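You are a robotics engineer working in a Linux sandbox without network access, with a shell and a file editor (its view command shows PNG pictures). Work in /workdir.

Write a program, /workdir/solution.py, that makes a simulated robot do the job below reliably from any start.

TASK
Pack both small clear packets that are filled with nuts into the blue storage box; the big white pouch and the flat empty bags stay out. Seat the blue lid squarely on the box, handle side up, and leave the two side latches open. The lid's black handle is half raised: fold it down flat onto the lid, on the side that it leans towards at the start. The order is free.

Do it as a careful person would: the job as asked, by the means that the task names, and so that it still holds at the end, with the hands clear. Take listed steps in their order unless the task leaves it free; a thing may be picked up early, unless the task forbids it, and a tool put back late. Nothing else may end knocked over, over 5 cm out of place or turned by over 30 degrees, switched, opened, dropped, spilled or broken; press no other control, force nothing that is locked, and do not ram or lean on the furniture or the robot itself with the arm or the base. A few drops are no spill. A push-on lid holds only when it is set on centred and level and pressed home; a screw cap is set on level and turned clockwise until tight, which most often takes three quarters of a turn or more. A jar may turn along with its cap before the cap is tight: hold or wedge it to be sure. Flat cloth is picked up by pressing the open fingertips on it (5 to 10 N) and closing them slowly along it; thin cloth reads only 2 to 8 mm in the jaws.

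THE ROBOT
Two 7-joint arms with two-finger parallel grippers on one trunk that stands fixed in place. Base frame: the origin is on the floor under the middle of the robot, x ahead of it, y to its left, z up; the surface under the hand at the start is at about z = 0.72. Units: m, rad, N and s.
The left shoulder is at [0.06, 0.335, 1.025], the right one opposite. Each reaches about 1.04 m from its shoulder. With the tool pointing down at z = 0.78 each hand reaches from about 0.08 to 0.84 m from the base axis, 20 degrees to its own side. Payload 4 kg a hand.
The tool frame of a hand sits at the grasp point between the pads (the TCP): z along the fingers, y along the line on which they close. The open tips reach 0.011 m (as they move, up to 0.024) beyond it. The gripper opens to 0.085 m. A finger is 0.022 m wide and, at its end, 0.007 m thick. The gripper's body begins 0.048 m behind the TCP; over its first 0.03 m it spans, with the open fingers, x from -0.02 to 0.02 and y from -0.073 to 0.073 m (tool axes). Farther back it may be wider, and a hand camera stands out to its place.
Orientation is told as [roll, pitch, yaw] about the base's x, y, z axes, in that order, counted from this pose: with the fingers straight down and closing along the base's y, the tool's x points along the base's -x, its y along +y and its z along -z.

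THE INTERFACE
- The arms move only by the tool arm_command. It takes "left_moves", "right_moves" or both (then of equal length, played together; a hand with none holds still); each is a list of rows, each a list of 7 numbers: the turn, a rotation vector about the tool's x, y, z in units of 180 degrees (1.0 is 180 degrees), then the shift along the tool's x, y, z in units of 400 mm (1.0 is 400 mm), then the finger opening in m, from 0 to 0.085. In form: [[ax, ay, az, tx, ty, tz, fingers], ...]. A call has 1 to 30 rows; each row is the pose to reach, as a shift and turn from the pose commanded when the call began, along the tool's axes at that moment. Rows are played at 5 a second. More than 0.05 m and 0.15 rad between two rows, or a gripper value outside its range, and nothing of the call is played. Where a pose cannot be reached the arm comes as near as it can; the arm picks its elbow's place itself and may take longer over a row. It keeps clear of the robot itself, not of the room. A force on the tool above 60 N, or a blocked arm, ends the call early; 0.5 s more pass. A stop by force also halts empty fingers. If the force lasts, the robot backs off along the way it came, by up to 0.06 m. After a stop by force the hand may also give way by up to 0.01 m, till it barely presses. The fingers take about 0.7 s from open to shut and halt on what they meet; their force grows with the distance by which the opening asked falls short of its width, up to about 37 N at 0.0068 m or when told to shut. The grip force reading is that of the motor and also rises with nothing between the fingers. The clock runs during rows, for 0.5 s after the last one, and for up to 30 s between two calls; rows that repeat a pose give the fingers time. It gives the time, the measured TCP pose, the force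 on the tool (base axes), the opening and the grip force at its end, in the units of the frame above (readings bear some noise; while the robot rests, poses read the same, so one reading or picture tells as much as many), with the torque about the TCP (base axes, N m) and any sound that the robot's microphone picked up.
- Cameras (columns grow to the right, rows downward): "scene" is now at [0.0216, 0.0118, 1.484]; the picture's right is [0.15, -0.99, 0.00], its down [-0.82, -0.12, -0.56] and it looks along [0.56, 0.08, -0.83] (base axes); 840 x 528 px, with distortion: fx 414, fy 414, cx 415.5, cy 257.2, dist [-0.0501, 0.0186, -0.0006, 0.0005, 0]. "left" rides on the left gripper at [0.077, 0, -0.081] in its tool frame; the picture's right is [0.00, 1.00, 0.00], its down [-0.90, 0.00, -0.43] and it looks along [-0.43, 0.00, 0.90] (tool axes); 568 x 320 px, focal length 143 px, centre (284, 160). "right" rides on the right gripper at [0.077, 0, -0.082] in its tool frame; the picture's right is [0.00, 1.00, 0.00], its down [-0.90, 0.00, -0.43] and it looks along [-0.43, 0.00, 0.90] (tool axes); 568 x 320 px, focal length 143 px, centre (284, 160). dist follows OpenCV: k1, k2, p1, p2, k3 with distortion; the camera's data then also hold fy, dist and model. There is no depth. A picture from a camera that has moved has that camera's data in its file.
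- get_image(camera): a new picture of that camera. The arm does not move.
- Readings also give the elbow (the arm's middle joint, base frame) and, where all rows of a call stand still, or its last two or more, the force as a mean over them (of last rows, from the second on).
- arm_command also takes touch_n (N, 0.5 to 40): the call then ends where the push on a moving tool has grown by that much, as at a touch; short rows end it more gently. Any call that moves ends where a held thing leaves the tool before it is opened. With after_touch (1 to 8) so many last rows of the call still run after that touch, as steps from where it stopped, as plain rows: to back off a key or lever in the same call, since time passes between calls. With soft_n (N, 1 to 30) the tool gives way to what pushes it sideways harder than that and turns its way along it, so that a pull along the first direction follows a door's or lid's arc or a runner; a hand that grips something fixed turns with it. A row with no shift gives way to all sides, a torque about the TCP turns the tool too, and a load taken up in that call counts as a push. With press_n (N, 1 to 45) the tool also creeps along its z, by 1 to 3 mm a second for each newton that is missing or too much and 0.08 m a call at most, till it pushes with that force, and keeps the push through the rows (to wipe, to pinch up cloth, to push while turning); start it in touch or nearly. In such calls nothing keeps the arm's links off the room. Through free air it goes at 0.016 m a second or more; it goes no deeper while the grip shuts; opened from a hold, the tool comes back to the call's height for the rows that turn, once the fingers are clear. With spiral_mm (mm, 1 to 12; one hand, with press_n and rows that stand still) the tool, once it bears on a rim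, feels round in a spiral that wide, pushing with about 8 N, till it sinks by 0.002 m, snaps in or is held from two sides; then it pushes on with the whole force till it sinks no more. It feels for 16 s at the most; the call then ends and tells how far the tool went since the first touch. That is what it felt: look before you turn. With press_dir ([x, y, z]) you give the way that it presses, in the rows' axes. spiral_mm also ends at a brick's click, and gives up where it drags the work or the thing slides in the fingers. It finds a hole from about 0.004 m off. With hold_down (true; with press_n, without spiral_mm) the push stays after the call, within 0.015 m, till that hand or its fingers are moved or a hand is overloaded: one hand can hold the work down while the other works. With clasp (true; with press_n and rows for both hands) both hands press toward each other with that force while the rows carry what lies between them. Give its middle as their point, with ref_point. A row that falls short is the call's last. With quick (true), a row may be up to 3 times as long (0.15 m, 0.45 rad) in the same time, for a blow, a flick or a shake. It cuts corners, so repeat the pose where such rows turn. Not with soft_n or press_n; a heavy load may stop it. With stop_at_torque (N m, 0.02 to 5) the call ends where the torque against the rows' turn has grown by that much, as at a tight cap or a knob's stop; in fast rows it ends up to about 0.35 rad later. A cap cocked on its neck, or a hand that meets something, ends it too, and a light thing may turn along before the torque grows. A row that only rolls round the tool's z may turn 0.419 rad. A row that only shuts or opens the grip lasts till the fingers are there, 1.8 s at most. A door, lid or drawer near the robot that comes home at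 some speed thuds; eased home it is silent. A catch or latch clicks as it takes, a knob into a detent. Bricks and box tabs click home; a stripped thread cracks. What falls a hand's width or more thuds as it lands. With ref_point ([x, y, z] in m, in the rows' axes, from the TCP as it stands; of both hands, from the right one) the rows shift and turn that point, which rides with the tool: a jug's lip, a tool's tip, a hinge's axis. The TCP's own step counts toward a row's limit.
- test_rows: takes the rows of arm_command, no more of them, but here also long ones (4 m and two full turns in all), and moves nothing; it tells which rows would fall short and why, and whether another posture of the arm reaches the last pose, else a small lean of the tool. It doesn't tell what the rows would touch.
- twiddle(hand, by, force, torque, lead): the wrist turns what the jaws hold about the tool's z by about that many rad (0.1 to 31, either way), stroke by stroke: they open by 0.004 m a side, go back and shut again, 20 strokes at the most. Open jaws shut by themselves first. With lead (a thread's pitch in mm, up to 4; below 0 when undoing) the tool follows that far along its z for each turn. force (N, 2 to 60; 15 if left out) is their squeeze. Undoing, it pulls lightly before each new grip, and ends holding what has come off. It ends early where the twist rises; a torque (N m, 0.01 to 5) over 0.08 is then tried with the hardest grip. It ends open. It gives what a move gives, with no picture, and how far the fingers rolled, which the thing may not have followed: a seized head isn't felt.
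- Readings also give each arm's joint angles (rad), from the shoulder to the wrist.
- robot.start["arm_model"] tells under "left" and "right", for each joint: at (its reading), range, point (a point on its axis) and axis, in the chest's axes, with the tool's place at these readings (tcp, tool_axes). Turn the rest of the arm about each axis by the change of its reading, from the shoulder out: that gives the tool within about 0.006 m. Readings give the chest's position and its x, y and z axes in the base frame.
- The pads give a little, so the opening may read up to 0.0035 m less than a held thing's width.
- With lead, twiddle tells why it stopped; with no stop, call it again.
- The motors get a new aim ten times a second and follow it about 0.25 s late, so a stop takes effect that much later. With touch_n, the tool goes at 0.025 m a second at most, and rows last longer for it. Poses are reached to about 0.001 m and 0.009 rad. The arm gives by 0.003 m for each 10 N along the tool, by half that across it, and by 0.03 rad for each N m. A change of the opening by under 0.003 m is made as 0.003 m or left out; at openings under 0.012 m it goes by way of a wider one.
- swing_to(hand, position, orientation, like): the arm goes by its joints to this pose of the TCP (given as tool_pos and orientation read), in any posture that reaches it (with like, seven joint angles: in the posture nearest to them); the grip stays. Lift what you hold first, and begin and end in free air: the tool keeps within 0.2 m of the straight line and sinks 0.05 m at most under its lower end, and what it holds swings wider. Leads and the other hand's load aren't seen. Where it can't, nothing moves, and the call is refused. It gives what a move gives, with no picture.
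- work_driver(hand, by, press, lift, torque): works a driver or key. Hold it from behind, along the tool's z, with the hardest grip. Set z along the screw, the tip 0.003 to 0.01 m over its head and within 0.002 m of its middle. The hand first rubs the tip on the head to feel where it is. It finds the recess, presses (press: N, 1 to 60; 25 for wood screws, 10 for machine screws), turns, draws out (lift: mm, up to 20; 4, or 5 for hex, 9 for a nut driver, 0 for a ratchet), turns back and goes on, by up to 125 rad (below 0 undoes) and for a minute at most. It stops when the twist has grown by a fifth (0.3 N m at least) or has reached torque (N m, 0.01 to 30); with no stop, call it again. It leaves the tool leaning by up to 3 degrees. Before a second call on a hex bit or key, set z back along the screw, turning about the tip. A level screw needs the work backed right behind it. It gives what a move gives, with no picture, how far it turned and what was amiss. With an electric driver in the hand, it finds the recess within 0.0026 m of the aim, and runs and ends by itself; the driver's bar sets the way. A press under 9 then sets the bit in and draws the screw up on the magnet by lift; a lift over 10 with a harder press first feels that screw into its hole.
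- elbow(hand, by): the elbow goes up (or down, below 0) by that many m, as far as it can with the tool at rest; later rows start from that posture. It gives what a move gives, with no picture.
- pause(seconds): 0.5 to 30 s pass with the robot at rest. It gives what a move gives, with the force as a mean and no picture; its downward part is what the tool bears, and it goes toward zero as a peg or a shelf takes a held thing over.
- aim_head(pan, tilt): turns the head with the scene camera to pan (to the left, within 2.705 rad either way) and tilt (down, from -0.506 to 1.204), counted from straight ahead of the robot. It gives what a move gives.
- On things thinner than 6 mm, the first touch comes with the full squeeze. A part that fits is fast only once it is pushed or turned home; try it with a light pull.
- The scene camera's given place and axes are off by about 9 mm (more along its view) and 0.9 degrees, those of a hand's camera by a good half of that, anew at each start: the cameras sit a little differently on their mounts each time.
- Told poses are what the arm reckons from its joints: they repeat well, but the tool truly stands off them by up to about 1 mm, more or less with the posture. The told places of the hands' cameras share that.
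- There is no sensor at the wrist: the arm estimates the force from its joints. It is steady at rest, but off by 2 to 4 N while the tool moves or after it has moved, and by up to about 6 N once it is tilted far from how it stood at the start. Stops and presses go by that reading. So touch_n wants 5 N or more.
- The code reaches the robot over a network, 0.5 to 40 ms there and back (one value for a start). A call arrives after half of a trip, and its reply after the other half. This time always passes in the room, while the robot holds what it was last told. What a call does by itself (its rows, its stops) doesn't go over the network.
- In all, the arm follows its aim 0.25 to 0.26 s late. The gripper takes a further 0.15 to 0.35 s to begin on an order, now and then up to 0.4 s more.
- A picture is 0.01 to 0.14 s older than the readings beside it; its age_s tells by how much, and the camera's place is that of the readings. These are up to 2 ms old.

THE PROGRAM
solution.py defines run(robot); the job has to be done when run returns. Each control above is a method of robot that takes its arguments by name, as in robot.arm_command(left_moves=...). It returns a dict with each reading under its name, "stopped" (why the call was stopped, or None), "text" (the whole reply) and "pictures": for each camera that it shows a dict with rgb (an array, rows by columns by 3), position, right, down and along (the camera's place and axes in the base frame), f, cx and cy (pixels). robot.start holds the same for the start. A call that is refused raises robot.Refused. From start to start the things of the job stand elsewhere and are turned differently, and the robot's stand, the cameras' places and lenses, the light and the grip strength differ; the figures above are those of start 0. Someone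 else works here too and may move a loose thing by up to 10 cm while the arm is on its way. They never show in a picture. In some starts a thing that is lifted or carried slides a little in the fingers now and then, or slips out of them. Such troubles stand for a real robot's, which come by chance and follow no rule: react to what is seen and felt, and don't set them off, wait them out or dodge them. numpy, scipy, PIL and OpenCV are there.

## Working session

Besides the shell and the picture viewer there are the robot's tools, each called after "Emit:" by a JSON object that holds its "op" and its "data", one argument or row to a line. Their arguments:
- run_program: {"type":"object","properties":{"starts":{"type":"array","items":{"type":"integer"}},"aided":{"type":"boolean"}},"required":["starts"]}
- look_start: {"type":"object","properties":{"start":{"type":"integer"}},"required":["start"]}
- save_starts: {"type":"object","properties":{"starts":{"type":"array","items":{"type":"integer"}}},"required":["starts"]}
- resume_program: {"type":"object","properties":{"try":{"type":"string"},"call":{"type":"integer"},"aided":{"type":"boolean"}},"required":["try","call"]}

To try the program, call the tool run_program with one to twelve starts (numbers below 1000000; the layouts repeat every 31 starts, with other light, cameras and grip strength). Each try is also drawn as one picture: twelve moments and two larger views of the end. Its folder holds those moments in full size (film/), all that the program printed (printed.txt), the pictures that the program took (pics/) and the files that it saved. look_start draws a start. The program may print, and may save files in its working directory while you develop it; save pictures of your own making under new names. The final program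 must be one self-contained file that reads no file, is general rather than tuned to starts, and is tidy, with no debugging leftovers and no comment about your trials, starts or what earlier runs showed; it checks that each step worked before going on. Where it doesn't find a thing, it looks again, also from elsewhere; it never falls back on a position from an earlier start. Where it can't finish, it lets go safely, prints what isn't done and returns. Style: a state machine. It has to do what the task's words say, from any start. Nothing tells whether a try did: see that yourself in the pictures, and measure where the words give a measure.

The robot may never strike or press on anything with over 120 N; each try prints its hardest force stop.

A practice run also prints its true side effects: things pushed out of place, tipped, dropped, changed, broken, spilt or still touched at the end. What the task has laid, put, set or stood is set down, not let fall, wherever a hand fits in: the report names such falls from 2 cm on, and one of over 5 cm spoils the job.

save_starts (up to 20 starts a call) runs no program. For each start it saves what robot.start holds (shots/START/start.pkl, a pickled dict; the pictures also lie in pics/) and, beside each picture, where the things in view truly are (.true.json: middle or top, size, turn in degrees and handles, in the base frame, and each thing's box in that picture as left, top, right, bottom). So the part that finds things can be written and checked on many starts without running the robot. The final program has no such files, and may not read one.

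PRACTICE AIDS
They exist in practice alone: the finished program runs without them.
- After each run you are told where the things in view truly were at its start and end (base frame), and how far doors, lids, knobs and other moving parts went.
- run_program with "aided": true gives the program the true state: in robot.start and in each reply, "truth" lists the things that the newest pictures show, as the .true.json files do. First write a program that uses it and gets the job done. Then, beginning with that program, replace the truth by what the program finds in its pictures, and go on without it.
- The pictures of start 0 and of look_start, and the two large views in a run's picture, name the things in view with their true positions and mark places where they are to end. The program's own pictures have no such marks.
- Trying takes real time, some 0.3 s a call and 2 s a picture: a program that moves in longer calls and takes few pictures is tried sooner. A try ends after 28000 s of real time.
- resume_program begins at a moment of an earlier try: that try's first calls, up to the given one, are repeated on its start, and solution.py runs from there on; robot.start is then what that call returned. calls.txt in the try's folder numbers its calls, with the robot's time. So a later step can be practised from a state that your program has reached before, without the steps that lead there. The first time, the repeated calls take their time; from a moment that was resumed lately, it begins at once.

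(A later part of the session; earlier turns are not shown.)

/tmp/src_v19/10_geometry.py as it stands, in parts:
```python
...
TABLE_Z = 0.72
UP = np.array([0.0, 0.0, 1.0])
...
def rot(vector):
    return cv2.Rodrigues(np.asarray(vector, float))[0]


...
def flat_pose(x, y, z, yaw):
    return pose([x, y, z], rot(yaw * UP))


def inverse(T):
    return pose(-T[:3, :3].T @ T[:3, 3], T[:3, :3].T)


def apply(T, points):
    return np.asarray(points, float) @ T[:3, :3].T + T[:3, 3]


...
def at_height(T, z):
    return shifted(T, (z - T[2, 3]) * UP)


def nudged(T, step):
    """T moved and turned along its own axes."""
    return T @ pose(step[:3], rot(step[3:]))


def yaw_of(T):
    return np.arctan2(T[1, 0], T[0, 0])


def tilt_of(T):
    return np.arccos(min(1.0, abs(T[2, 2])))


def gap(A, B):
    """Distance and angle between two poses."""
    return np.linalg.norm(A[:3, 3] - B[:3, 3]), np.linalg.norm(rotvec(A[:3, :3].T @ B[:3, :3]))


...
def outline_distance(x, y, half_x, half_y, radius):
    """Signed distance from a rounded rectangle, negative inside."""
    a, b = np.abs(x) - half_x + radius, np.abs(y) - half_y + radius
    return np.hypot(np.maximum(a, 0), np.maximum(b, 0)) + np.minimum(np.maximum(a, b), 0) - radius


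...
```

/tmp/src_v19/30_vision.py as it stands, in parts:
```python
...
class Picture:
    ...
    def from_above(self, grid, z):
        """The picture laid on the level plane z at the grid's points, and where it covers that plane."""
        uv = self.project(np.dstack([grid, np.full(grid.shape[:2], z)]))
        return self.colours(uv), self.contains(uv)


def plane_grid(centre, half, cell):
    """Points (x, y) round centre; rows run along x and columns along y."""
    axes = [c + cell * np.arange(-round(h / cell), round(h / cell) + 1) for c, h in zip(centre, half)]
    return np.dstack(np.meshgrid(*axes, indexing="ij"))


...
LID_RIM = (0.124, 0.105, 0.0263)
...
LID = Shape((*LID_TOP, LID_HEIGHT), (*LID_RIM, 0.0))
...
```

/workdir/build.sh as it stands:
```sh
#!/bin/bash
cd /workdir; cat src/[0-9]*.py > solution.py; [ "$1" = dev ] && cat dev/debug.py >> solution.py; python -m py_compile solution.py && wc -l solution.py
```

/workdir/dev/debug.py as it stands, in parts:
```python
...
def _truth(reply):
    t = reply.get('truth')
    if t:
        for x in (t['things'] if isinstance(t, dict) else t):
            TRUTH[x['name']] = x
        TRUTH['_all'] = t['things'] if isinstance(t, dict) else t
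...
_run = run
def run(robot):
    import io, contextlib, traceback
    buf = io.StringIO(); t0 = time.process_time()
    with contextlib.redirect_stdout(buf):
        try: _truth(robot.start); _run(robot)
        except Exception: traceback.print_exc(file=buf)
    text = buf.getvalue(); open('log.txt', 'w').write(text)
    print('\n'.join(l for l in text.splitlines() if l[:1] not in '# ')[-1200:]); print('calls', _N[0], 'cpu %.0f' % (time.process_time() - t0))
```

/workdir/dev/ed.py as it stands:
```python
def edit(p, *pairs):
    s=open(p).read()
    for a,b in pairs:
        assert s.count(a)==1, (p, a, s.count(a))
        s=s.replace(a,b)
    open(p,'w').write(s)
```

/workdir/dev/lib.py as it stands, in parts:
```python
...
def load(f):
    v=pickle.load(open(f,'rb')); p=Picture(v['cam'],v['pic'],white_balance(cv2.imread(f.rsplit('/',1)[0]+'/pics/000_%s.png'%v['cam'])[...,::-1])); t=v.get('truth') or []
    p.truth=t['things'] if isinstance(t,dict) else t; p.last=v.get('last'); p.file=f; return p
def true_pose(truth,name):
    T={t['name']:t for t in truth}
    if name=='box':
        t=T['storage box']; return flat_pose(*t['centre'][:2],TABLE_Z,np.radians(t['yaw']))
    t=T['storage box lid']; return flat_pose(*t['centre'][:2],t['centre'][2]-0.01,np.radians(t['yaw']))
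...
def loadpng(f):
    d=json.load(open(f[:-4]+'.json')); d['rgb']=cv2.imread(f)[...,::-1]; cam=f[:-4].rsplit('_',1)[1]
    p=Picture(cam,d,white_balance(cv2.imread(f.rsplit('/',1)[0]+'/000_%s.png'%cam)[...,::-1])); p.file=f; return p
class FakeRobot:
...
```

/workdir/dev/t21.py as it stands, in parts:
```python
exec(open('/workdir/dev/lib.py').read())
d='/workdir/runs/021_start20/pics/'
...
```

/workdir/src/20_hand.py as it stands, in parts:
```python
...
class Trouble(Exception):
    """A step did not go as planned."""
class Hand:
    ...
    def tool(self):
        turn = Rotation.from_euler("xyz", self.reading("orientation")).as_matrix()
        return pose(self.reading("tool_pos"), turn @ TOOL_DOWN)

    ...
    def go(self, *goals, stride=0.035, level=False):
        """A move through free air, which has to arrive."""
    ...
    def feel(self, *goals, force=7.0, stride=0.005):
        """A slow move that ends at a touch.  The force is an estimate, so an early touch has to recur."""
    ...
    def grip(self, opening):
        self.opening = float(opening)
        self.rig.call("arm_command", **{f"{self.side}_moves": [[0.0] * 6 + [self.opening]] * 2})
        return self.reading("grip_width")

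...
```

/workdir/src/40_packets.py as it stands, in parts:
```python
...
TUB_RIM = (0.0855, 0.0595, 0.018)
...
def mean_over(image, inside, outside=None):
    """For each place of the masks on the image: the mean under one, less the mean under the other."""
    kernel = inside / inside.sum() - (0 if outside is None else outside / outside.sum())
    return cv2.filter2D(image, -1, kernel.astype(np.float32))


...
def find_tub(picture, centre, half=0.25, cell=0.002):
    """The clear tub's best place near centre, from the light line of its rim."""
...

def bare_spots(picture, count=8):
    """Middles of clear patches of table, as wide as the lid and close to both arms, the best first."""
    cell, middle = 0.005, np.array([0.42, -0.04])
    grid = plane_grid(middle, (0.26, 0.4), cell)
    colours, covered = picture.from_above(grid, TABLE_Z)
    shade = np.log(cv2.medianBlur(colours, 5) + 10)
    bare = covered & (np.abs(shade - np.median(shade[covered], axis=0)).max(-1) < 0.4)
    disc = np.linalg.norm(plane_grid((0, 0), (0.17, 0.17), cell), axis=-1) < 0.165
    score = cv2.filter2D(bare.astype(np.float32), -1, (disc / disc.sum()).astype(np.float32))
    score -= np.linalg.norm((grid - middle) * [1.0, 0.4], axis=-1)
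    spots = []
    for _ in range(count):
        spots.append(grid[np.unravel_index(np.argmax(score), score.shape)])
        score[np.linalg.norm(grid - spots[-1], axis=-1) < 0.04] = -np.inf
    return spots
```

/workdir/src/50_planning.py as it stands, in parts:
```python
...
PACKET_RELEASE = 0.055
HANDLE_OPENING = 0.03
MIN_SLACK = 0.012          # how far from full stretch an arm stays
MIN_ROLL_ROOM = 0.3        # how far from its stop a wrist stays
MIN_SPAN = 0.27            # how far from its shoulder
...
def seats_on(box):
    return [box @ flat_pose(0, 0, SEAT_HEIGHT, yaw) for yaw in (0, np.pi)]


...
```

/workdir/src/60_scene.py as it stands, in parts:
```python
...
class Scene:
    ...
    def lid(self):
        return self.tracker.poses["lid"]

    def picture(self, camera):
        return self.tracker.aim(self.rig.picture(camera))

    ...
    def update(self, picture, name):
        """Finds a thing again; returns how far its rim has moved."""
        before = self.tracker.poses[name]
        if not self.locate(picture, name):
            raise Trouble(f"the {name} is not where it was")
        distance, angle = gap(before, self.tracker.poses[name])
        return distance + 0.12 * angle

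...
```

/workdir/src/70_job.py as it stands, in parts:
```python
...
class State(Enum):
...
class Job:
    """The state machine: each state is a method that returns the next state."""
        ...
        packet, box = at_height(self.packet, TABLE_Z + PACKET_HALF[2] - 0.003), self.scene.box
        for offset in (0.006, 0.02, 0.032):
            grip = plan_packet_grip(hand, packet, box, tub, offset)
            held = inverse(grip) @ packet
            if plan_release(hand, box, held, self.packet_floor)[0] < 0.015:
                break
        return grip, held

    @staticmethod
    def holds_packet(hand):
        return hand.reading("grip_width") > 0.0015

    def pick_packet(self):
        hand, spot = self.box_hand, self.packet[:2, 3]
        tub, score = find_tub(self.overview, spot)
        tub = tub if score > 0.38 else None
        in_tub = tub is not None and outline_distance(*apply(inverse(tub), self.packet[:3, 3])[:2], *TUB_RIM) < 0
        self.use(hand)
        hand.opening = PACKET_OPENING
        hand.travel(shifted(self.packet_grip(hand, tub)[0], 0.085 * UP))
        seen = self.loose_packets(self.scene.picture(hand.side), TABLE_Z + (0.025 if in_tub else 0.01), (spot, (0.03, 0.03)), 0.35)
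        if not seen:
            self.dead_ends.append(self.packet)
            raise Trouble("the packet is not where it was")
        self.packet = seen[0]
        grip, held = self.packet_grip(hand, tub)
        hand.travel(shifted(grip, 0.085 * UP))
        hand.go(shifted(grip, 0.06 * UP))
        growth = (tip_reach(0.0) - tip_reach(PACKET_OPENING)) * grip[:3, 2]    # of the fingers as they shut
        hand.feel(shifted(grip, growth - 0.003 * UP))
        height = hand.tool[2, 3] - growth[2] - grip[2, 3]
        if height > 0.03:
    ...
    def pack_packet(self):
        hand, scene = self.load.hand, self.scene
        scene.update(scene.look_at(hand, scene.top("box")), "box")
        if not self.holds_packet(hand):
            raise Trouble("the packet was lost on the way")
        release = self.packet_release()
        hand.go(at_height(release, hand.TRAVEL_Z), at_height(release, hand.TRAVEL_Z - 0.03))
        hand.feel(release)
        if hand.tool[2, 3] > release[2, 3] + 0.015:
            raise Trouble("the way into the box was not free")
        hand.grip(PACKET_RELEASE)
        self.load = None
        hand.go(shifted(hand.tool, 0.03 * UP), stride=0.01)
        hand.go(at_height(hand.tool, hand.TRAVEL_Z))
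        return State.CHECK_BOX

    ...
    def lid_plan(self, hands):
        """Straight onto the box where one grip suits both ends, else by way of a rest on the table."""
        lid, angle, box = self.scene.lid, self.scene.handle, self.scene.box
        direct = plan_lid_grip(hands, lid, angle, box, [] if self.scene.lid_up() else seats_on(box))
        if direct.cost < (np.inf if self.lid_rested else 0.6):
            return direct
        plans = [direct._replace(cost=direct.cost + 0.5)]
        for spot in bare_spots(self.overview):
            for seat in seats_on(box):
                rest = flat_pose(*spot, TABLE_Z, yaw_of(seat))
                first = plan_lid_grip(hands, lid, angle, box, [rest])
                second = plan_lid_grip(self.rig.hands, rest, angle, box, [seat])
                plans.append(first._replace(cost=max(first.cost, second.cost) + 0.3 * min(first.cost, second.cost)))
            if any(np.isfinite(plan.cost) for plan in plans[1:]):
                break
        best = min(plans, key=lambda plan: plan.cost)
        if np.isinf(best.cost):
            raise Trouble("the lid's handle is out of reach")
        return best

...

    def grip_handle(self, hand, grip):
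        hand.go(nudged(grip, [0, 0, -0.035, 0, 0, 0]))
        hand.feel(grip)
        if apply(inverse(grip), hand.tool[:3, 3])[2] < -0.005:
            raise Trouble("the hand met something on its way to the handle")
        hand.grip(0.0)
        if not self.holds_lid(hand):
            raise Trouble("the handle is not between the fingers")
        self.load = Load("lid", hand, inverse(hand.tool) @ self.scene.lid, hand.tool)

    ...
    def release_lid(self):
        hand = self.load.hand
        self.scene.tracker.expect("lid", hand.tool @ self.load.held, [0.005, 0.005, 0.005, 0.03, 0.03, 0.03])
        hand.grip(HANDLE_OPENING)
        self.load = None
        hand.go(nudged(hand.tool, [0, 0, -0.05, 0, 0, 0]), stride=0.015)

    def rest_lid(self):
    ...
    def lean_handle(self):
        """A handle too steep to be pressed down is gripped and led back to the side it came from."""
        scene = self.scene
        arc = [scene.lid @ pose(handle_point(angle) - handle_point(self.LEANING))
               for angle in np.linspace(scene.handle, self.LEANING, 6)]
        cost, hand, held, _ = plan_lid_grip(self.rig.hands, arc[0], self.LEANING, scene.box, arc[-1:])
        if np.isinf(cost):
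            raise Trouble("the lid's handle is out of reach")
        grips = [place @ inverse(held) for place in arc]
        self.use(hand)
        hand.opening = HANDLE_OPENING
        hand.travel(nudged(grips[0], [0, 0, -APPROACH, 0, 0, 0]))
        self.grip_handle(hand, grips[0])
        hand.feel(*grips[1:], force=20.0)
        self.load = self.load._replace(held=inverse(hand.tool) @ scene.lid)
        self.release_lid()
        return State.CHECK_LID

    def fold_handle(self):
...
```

View /tmp/m.png

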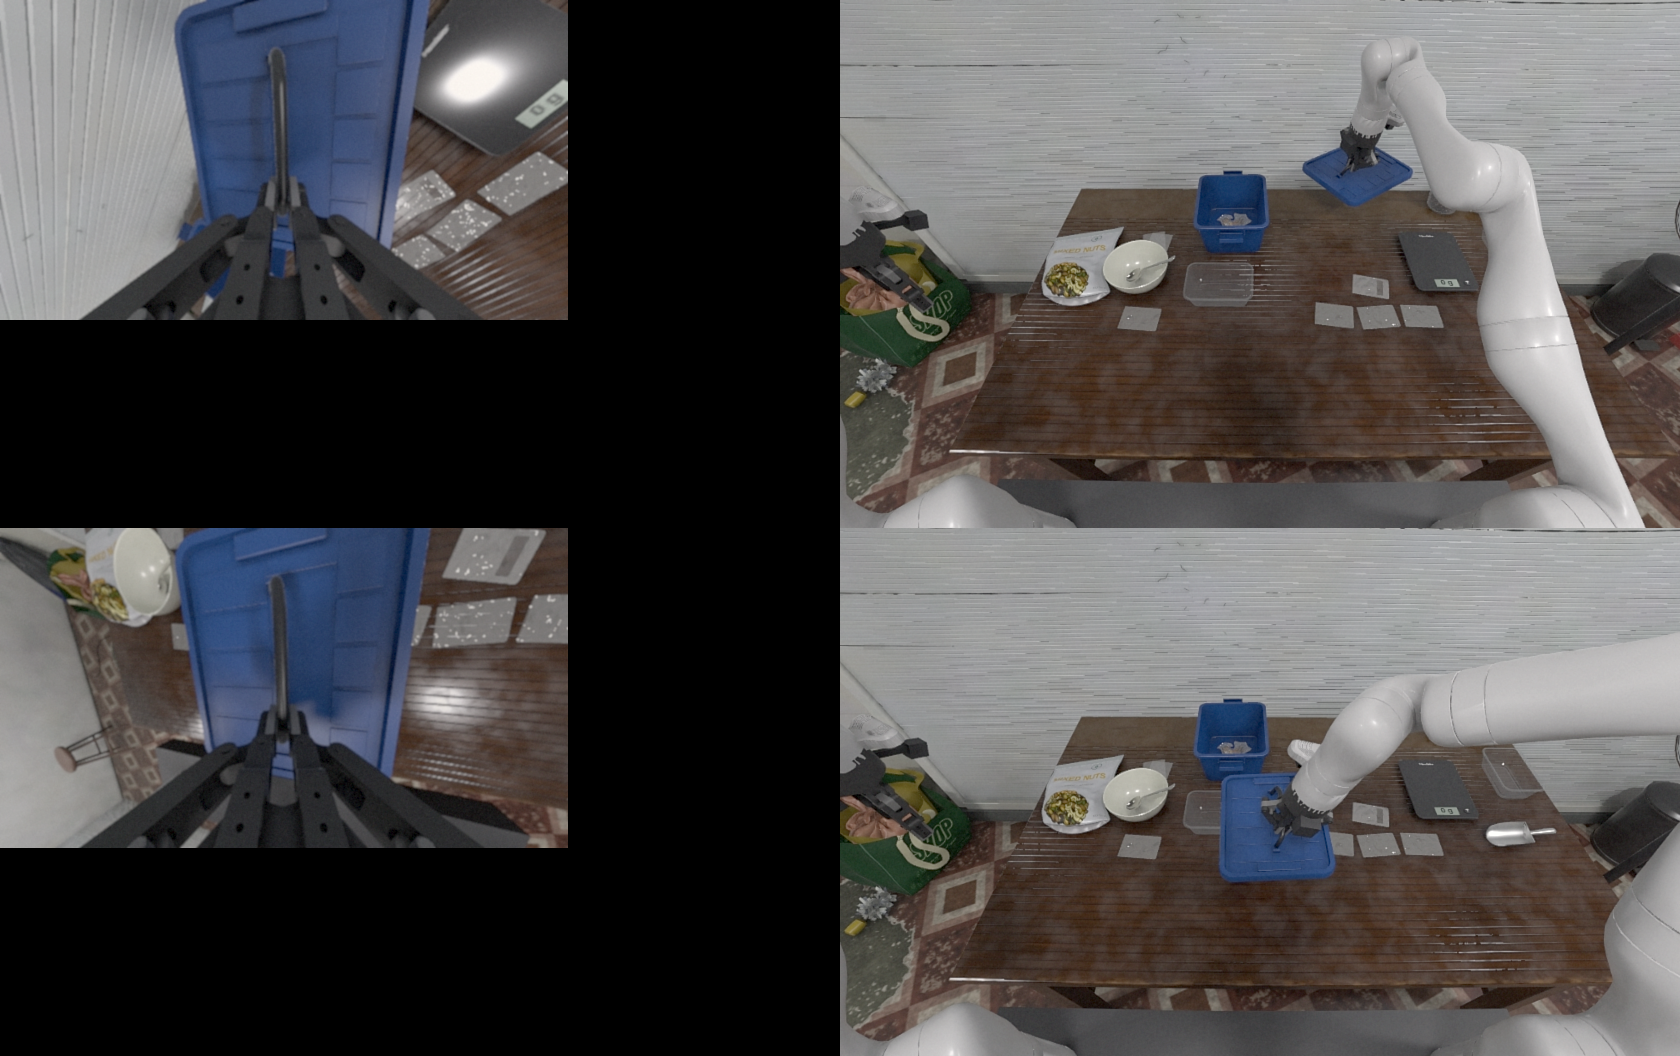

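```bash
cd /workdir; cat > /tmp/e3.py <<'EOF'
import sys,re; sys.path.insert(0,'/workdir/dev')
from ed import edit
s=open('src/40_packets.py').read()
i=s.index('def bare_spots')
s=s[:i]+'''def resting_places(picture, yaw, count=8):
    """Clear places on the table for the lid at this yaw, close to both arms, the best first.
    The tub hardly shows against the table, so it is sought by its rim."""
    cell, middle, margin = 0.005, np.array([0.41, -0.04]), 0.035
    grid = plane_grid(middle, (0.3, 0.42), cell)
    colours, covered = picture.from_above(grid, TABLE_Z)
    shade = np.log(cv2.medianBlur(colours, 5) + 10)
    bare = covered & (np.abs(shade - np.median(shade[covered], axis=0)).max(-1) < 0.4)
    tub = find_tub(picture, middle + [0.15, 0.05], 0.3).place
    in_tub = outline_distance(*np.moveaxis((grid - tub[:2, 3]) @ tub[:2, :2], -1, 0), *TUB_RIM) < 0
    patch = plane_grid((0, 0), (0.2, 0.2), cell) @ rot(yaw * UP)[:2, :2]
    room = outline_distance(patch[..., 0], patch[..., 1], *LID_RIM) < margin
    score = mean_over(bare.astype(np.float32), room) - 100 * mean_over(in_tub.astype(np.float32), room)
    score -= np.linalg.norm((grid - middle) * [1.0, 0.4], axis=-1)
    places = []
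    for _ in range(count):
        spot = grid[np.unravel_index(np.argmax(score), score.shape)]
        places.append(flat_pose(*spot, TABLE_Z, yaw))
        score[np.linalg.norm(grid - spot, axis=-1) < 0.04] = -np.inf
    return places


'''
open('src/40_packets.py','w').write(s)
edit('src/70_job.py',
("""        for spot in bare_spots(self.overview):
            for seat in seats_on(box):
                rest = flat_pose(*spot, TABLE_Z, yaw_of(seat))
""","""        for place in resting_places(self.overview, yaw_of(box)):
            for seat in seats_on(box):
                rest = flat_pose(*place[:3, 3], yaw_of(seat))
"""),
('''        """A handle too steep to be pressed down is gripped and led back to the side it came from."""''',
 '''        """A handle too steep to be pressed down is led back, loose between the fingers, to the side it came from."""'''),
("""        self.grip_handle(hand, grips[0])
        hand.feel(*grips[1:], force=20.0)
        self.load = self.load._replace(held=inverse(hand.tool) @ scene.lid)
        self.release_lid()
        return State.CHECK_LID
""","""        self.straddle_handle(hand, grips[0])
        hand.grip(HANDLE_CAGE)
        hand.feel(*grips[1:], force=10.0)
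        self.leave_handle(hand)
        return State.CHECK_LID
"""),
("""    def grip_handle(self, hand, grip):
        hand.go(nudged(grip, [0, 0, -0.035, 0, 0, 0]))
        hand.feel(grip)
        if apply(inverse(grip), hand.tool[:3, 3])[2] < -0.005:
            raise Trouble("the hand met something on its way to the handle")
        hand.grip(0.0)
""","""    @staticmethod
    def straddle_handle(hand, grip):
        hand.go(nudged(grip, [0, 0, -0.035, 0, 0, 0]))
        hand.feel(grip)
        if apply(inverse(grip), hand.tool[:3, 3])[2] < -0.005:
            raise Trouble("the hand met something on its way to the handle")

    @staticmethod
    def leave_handle(hand):
        hand.grip(HANDLE_OPENING)
        hand.go(nudged(hand.tool, [0, 0, -0.05, 0, 0, 0]), stride=0.015)

    def grip_handle(self, hand, grip):
        self.straddle_handle(hand, grip)
        hand.grip(0.0)
"""),
("""        hand.grip(HANDLE_OPENING)
        self.load = None
        hand.go(nudged(hand.tool, [0, 0, -0.05, 0, 0, 0]), stride=0.015)
""","""        self.load = None
        self.leave_handle(hand)
"""))
edit('src/50_planning.py',("HANDLE_OPENING = 0.03\n","HANDLE_OPENING = 0.03\nHANDLE_CAGE = 0.015\n"))
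EOF
python /tmp/e3.py; ./build.sh dev
cat > dev/t22.py <<'EOF'
exec(open('/workdir/dev/lib.py').read())
import re,os
from multiprocessing import Pool
def lidpose(r):
    T={t['name']:t for t in r.truth}; lid=true_pose(r.truth,'lid'); lid=at_height(lid,0.72)
    h=np.array(T['storage box handle']['centre'])
    if apply(inverse(lid),h)[1]<0: lid=lid@flat_pose(0,0,0,np.pi)
    return lid
def f(d):
    s=int(d.rsplit('start',1)[1])%31
    log=open(d+'/log.txt').read()
    m=re.search(r'^#(\d+) t=\d+ PICK_LID',log,re.M)
    if not m: return None
    n=len(re.findall(r'find_packets',log[:m.start()]))
    # the scene picture before the first picture of the lid inspection
    sc=sorted(glob.glob(d+'/pics/*_scene.png'))
    k=len(re.findall(r'^#\d+ t=\d+ SURVEY',log[:m.start()],re.M))
    if k>=len(sc): return None
    p=loadpng(sc[k]); r=FakeRobot(s); j=Job(r); j.overview=p
    allt={t['name']:t for c in ('scene','left','right') for t in json.load(open(f'/workdir/shots/{s}/pics/000_{c}.true.json'))['things']}
    r.truth=list(allt.values()); box=true_pose(r.truth,'box'); lid=lidpose(r)
    tubs=[t for c in ('scene','left','right') for t in json.load(open(f'/workdir/shots/{s}/pics/000_{c}.true.json'))['things'] if t['name']=='nut packet' and t['centre'][2]>0.74]
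    tub=flat_pose(*tubs[0]['centre'][:2],0.72,np.pi/2)
    j.scene.tracker.poses.update(box=box,lid=lid); j.scene.handle=np.radians(55)
    t0=time.time(); seen=find_tub(p,np.array([0.56,0.01]),0.3); t1=time.time()-t0
    out='%s L%2d tub %.2f e%3.0f %.1fs '%(d[-12:],s,seen.score,1000*gap(seen.place,tub)[0],t1)
    try:
        pl=j.lid_plan(j.rig.hands); G=inverse(pl.held); rim=apply(inverse(tub)@pl.target,LID.rings[-1])
        out+='%s %5s c%.2f tilt %2.0f clear %.3f'%(np.round(pl.target[:2,3],2),pl.hand.side,pl.cost,np.degrees(tilt_of(G)),outline_distance(rim[:,0],rim[:,1],*TUB_RIM).min())
    except Trouble as e: out+=str(e)
    return out
ds=[d for d in sorted(glob.glob('/workdir/runs/0*_start*')) if int(os.path.basename(d)[:3]) in (15,16,21)]
with Pool(2) as P:
    for o in P.map(f,ds):
        if o: print(o)
EOF
python dev/t22.py
```

```text
1449 solution.py
/015_start12 L12 tub 0.73 e  3 0.5s [0.75 0.09] right c0.54 tilt 25 clear -0.014
/015_start18 L18 tub 0.76 e 12 0.5s [0.75 0.09] right c0.58 tilt 25 clear -0.014
/015_start27 L27 tub 0.49 e 21 0.5s [0.42 0.01] right c1.20 tilt 45 clear 0.073
s/015_start3 L 3 tub 0.58 e  7 0.5s [ 0.42 -0.02] right c0.84 tilt 25 clear 0.072
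s/015_start5 L 5 tub 0.74 e  9 0.5s [0.4  0.02] right c1.15 tilt 50 clear 0.064
s/015_start6 L 6 tub 0.53 e  8 0.5s [0.39 0.03] right c0.85 tilt 15 clear 0.044
/016_start31 L 0 tub 0.75 e  9 0.5s [0.4  0.01] right c0.54 tilt  0 clear 0.028
/016_start32 L 1 tub 0.81 e  4 0.5s [0.4  0.02] right c0.76 tilt 30 clear 0.042
/016_start33 L 2 tub 0.49 e  9 0.5s [0.42 0.05] right c0.56 tilt  5 clear 0.082
/016_start35 L 4 tub 0.67 e 21 0.5s [ 0.41 -0.04] right c0.65 tilt 10 clear 0.064
/016_start38 L 7 tub 0.62 e  7 0.5s [ 0.38 -0.15] right c0.63 tilt 30 clear 0.085
/016_start39 L 8 tub 0.74 e  6 0.5s [0.4  0.02] right c0.23 tilt  5 clear 0.037
/016_start40 L 9 tub 0.74 e  9 0.5s [ 0.37 -0.02] right c0.61 tilt  0 clear 0.043
/016_start42 L11 tub 0.78 e  9 0.5s [ 0.42 -0.01] right c0.51 tilt 20 clear 0.067
/016_start44 L13 tub 0.77 e 24 0.5s [0.38 0.13] right c0.87 tilt 35 clear 0.056
/016_start45 L14 tub 0.65 e  9 0.5s [ 0.36 -0.09] right c0.45 tilt 20 clear 0.122
/016_start46 L15 tub 0.76 e 14 0.5s [ 0.4  -0.04] right c0.80 tilt 35 clear 0.021
/016_start47 L16 tub 0.71 e 29 0.5s [ 0.41 -0.04] right c0.84 tilt 25 clear 0.061
/021_start10 L10 tub 0.76 e 25 0.5s [ 0.39 -0.1 ] right c1.02 tilt 50 clear 0.111
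/021_start17 L17 tub 0.74 e  8 0.5s [ 0.41 -0.03] right c0.82 tilt 25 clear 0.050
/021_start19 L19 tub 0.72 e 36 0.5s [0.37 0.1 ] right c0.58 tilt 20 clear 0.067
/021_start20 L20 tub 0.52 e 17 0.5s [ 0.36 -0.14] right c0.70 tilt 20 clear 0.084
/021_start21 L21 tub 0.68 e 11 0.5s [0.4  0.01] right c0.69 tilt  5 clear 0.023
/021_start22 L22 tub 0.75 e  4 0.5s [ 0.38 -0.02] right c0.91 tilt 30 clear 0.029
/021_start23 L23 tub 0.72 e 24 0.5s [0.38 0.03] right c0.61 tilt  5 clear 0.027
/021_start24 L24 tub 0.77 e  8 0.5s [0.75 0.14]  left c0.57 tilt 30 clear -0.014
/021_start25 L25 tub 0.79 e 18 0.5s [0.75 0.14]  left c0.44 tilt 25 clear -0.014
/021_start26 L26 tub 0.71 e  6 0.5s [ 0.4  -0.15] right c0.74 tilt 20 clear 0.110
/021_start28 L28 tub 0.67 e 16 0.5s [ 0.41 -0.04] right c0.58 tilt  0 clear 0.059
/021_start29 L29 tub 0.77 e  7 0.5s [0.4  0.01] right c0.55 tilt 20 clear 0.037
```

Emit:
{"op": "resume_program", "data": {
  "try": "021_start29",
  "call": 112,
  "aided": true
}}

```text
start 29: the program ran to its end; ended at 251 s after 3 calls; force stops 0; side effects: none; picture: runs/022_start29/film.png
truly, at the start (base frame, m): nut packet middle [0.601, 0.139, 0.75], turned -90.0 degrees; storage box middle [0.751, 0.139, 0.78], turned -90.0 degrees; nut packet middle [0.341, 0.245, 0.73], turned 36.0 degrees; storage box lid middle [0.755, -0.11, 0.73], turned 0.0 degrees; storage box handle middle [0.755, -0.094, 0.759], turned to 54.8 degrees (shut 0.0, open 180.0); small zip bag middle [0.535, -0.148, 0.722]; small zip bag middle [0.53, -0.258, 0.722]; torn zip bag middle [0.625, -0.258, 0.722]; small zip bag middle [0.532, -0.368, 0.722]
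truly, at the end (base frame, m): nut packet middle [0.753, 0.173, 0.734]; storage box middle [0.751, 0.139, 0.78], turned -90.0 degrees; nut packet middle [0.756, 0.154, 0.752]; storage box lid middle [0.751, 0.138, 0.843], turned 90.0 degrees; storage box handle middle [0.745, 0.138, 0.876], turned to 77.8 degrees (shut 0.0, open 180.0); flour scoop middle [0.55, -0.63, 0.736], turned -86.0 degrees; kitchen scale tare button middle [0.624, -0.515, 0.739], slid to -0.0 (shut 0.0, open 0.002); small zip bag middle [0.532, -0.368, 0.722]; small zip bag middle [0.522, 0.334, 0.722]; nut pouch middle [0.688, 0.532, 0.736]; bowl middle [0.644, 0.353, 0.756], turned -90.0 degrees; spoon middle [0.646, 0.32, 0.769], turned 94.0 degrees; kitchen scale middle [0.71, -0.46, 0.729], turned -90.0 degrees
truly, parts that move: storage box handle turns from 0 (shut) to 180 (open) degrees: 54.8 at the start, 54.8 to 78 on the way, 77.8 at the end; kitchen scale tare button slides from 0 (shut) to 2 (open) mm: -0 at the start, -0 to -0 on the way, -0 at the end; left box latch turns from 0 (shut) to 80 (open) degrees: 80 at the start, 80 to 80 on the way, 80 at the end; right box latch turns from 0 (shut) to 80 (open) degrees: 80 at the start, 80 to 80 on the way, 80 at the end
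Traceback (most recent call last):
KeyError: 'scene'
calls 3 cpu 0
```

Emit:
{"op": "resume_program", "data": {
  "try": "021_start20",
  "call": 97,
  "aided": true
}}

```text
start 20: the program ran to its end; ended at 220 s after 3 calls; force stops 0; side effects: clear tub tipped; clear tub was pushed out of place; picture: runs/023_start20/film.png
truly, at the start (base frame, m): nut packet middle [0.601, 0.089, 0.75], turned -90.0 degrees; storage box middle [0.84, 0.064, 0.78], turned 2.0 degrees; nut packet middle [0.276, 0.237, 0.73], turned -87.0 degrees; storage box lid middle [0.899, -0.242, 0.73], turned 124.0 degrees; storage box handle middle [0.886, -0.251, 0.759], turned to 54.8 degrees (shut 0.0, open 180.0)
truly, at the end (base frame, m): nut packet middle [0.836, 0.078, 0.735]; storage box middle [0.84, 0.064, 0.78], turned 2.0 degrees; nut packet middle [0.846, 0.047, 0.744]; storage box lid middle [0.841, 0.063, 0.843], turned -179.0 degrees; storage box handle middle [0.841, 0.054, 0.875], turned to 69.8 degrees (shut 0.0, open 180.0); flour scoop middle [0.55, -0.68, 0.736], turned -86.0 degrees; small zip bag middle [0.532, -0.418, 0.722]; kitchen scale tare button middle [0.624, -0.565, 0.739], slid to -0.0 (shut 0.0, open 0.002); small zip bag middle [0.53, -0.308, 0.722]; nut pouch middle [0.688, 0.482, 0.736]; small zip bag middle [0.522, 0.284, 0.722]; kitchen scale middle [0.71, -0.51, 0.729], turned -90.0 degrees
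truly, parts that move: storage box handle turns from 0 (shut) to 180 (open) degrees: 54.8 at the start, 54.6 to 71.3 on the way, 69.8 at the end; kitchen scale tare button slides from 0 (shut) to 2 (open) mm: -0 at the start, -0 to -0 on the way, -0 at the end; left box latch turns from 0 (shut) to 80 (open) degrees: 80 at the start, 80 to 80 on the way, 80 at the end; right box latch turns from 0 (shut) to 80 (open) degrees: 80 at the start, 80 to 80 on the way, 80 at the end
Traceback (most recent call last):
KeyError: 'scene'
calls 3 cpu 0
```

```bash
cd /workdir; grep -n "^#.* CHECK_LID\|FOLD" runs/016_start44/log.txt | head -5 | cut -c1-100; grep -n "^#.* CHECK_LID\|FOLD" runs/016_start32/log.txt | head -5| cut -c1-100
```

```text
117:#118 t=243 CHECK_LID handle 91/93.2 []
121:#124 t=250 FOLD_HANDLE handle 94/93.2 []
126:#128 t=259 CHECK_LID handle 94/93.2 []
130:#134 t=268 FOLD_HANDLE handle 94/93.2 []
135:#138 t=277 CHECK_LID handle 94/93.4 []
123:#123 t=229 CHECK_LID handle 94/94.1 []
127:#129 t=236 FOLD_HANDLE handle 95/94.1 []
132:#133 t=246 CHECK_LID handle 95/93.2 []
136:#139 t=255 FOLD_HANDLE handle 94/93.2 []
141:#143 t=264 CHECK_LID handle 94/92.8 []
```

```bash
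cd /workdir; python - <<'EOF'
import sys; sys.path.insert(0,'/workdir/dev')
from ed import edit
edit('dev/debug.py',("        try: _truth(robot.start); _run(robot)\n","""        try:
            robot.start.setdefault('pictures', {})
            for c in ('scene', 'left', 'right'):
                if c not in robot.start['pictures']: robot.start['pictures'][c] = robot.get_image(camera=c)['pictures'][c]
            _truth(robot.start); _run(robot)
"""))
EOF
./build.sh dev
```

```text
1453 solution.py
```

Emit:
{"op": "resume_program", "data": {
  "try": "021_start29",
  "call": 112,
  "aided": true
}}

```text
start 29: the program ran to its end; ended at 735 s after 182 calls; force stops 0; side effects: none; picture: runs/024_start29/film.png
truly, at the start (base frame, m): nut packet middle [0.601, 0.139, 0.75], turned -90.0 degrees; storage box middle [0.751, 0.139, 0.78], turned -90.0 degrees; nut packet middle [0.341, 0.245, 0.73], turned 36.0 degrees; storage box lid middle [0.755, -0.11, 0.73], turned 0.0 degrees; storage box handle middle [0.755, -0.094, 0.759], turned to 54.8 degrees (shut 0.0, open 180.0); small zip bag middle [0.535, -0.148, 0.722]; small zip bag middle [0.53, -0.258, 0.722]; torn zip bag middle [0.625, -0.258, 0.722]; small zip bag middle [0.532, -0.368, 0.722]
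truly, at the end (base frame, m): nut packet middle [0.753, 0.173, 0.734]; storage box middle [0.751, 0.139, 0.78], turned -90.0 degrees; nut packet middle [0.756, 0.154, 0.752]; storage box lid middle [0.386, 0.05, 0.73], turned 0.0 degrees; storage box handle middle [0.386, 0.056, 0.763], turned to 77.3 degrees (shut 0.0, open 180.0); flour scoop middle [0.55, -0.63, 0.736], turned -86.0 degrees; kitchen scale tare button middle [0.624, -0.515, 0.739], slid to -0.0 (shut 0.0, open 0.002); small zip bag middle [0.532, -0.368, 0.722]; small zip bag middle [0.522, 0.334, 0.722]; nut pouch middle [0.688, 0.532, 0.736]; bowl middle [0.644, 0.353, 0.756], turned -90.0 degrees; spoon middle [0.646, 0.32, 0.769], turned 94.0 degrees; kitchen scale middle [0.71, -0.46, 0.729], turned -90.0 degrees
truly, parts that move: storage box handle turns from 0 (shut) to 180 (open) degrees: 54.8 at the start, 54.8 to 78.7 on the way, 77.3 at the end; left box latch turns from 0 (shut) to 80 (open) degrees: 80 at the start, 80 to 80 on the way, 80 at the end; right box latch turns from 0 (shut) to 80 (open) degrees: 80 at the start, 80 to 80 on the way, 80 at the end; kitchen scale tare button slides from 0 (shut) to 2 (open) mm: -0 at the start, -0 to -0 on the way, -0 at the end
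SURVEY: a packet cannot be found
SURVEY: a packet cannot be found
SURVEY: a packet cannot be found
SURVEY: a packet cannot be found
SURVEY: a packet cannot be found
SWING #96 left [-1.38  0.44 -1.03  1.64  0.39  1.27  0.77] -> [-0.69  0.27 -0.03  1.66  0.    1.22  1.15] None
SURVEY: a packet cannot be found
SURVEY: a packet cannot be found
SWING #124 right [-1.38  0.44 -1.02  1.66  0.38  1.26  0.78] -> [-0.69  0.27 -0.04  1.66  0.02  1.21  1.14] None
SURVEY: a packet cannot be found
SURVEY: a packet cannot be found
SURVEY: a packet cannot be found
SURVEY: a packet cannot be found
SURVEY: a packet cannot be found
SURVEY: a packet cannot be found
Not done: 2 packet(s) not packed, lid not seated, handle not folded
calls 179 cpu 144
```

Emit:
{"op": "resume_program", "data": {
  "try": "016_start44",
  "call": 118,
  "aided": true
}}

```text
start 44: the program ran to its end; ended at 754 s after 185 calls; force stops 0; side effects: none; picture: runs/025_start44/film.png
truly, at the start (base frame, m): nut packet middle [0.601, 0.239, 0.75], turned -90.0 degrees; storage box middle [0.751, 0.239, 0.78], turned -90.0 degrees; nut packet middle [0.475, 0.142, 0.73], turned 6.0 degrees; storage box lid middle [0.929, -0.07, 0.73], turned 140.0 degrees; storage box handle middle [0.919, -0.082, 0.759], turned to 54.8 degrees (shut 0.0, open 180.0); clear tub middle [0.601, 0.239, 0.747], turned -90.0 degrees; small zip bag middle [0.53, -0.158, 0.722]; small zip bag middle [0.535, -0.048, 0.722]; small zip bag middle [0.522, 0.434, 0.722]; left box latch middle [0.751, 0.372, 0.82], turned to 80.0 degrees (shut 0.0, open 80.0); spoon middle [0.646, 0.42, 0.769], turned 94.0 degrees; small zip bag middle [0.532, -0.268, 0.722]; bowl middle [0.644, 0.453, 0.756], turned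 -90.0 degrees; torn zip bag middle [0.625, -0.158, 0.722]; right box latch middle [0.751, 0.105, 0.82], turned to 80.0 degrees (shut 0.0, open 80.0)
truly, at the end (base frame, m): nut packet middle [0.774, 0.164, 0.734]; storage box middle [0.78, 0.162, 0.78], turned -90.0 degrees; nut packet middle [0.774, 0.145, 0.751]; storage box lid middle [0.376, 0.112, 0.73], turned 180.0 degrees; storage box handle middle [0.376, 0.114, 0.764], turned to 93.8 degrees (shut 0.0, open 180.0); flour scoop middle [0.55, -0.53, 0.736], turned -86.0 degrees; small zip bag middle [0.522, 0.434, 0.722]; bowl middle [0.644, 0.453, 0.756], turned -90.0 degrees; spoon middle [0.646, 0.42, 0.769], turned 94.0 degrees; kitchen scale tare button middle [0.624, -0.415, 0.739], slid to -0.0 (shut 0.0, open 0.002); nut pouch middle [0.688, 0.632, 0.736]; small zip bag middle [0.532, -0.268, 0.722]
truly, parts that move: storage box handle turns from 0 (shut) to 180 (open) degrees: 54.8 at the start, 49.2 to 94.2 on the way, 93.8 at the end; left box latch turns from 0 (shut) to 80 (open) degrees: 80 at the start, 80 to 80 on the way, 80 at the end; right box latch turns from 0 (shut) to 80 (open) degrees: 80 at the start, 80 to 80 on the way, 80 at the end; kitchen scale tare button slides from 0 (shut) to 2 (open) mm: -0 at the start, -0 to -0 on the way, -0 at the end
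SWING #4 right [ 1.56 -0.65  1.67  1.69  0.66  1.42  0.5 ] -> [-0.69  0.27 -0.03  1.66  0.01  1.21  1.14] None
PICK_PACKET: the packet is not where it was
SURVEY: a packet cannot be found
SURVEY: a packet cannot be found
SURVEY: a packet cannot be found
SURVEY: a packet cannot be found
SURVEY: a packet cannot be found
SURVEY: a packet cannot be found
SURVEY: a packet cannot be found
SURVEY: a packet cannot be found
SWING #148 right [-1.37  0.44 -1.01  1.64  0.38  1.28  0.77] -> [-0.69  0.27 -0.03  1.66  0.    1.21  1.15] None
SURVEY: a packet cannot be found
SWING #155 left [-1.36  0.45 -1.02  1.64  0.39  1.28  0.77] -> [-0.7   0.27 -0.05  1.66  0.01  1.22  1.14] None
SURVEY: a packet cannot be found
SURVEY: a packet cannot be found
SURVEY: a packet cannot be found
Not done: 2 packet(s) not packed, lid not seated, handle not folded
calls 182 cpu 152
```

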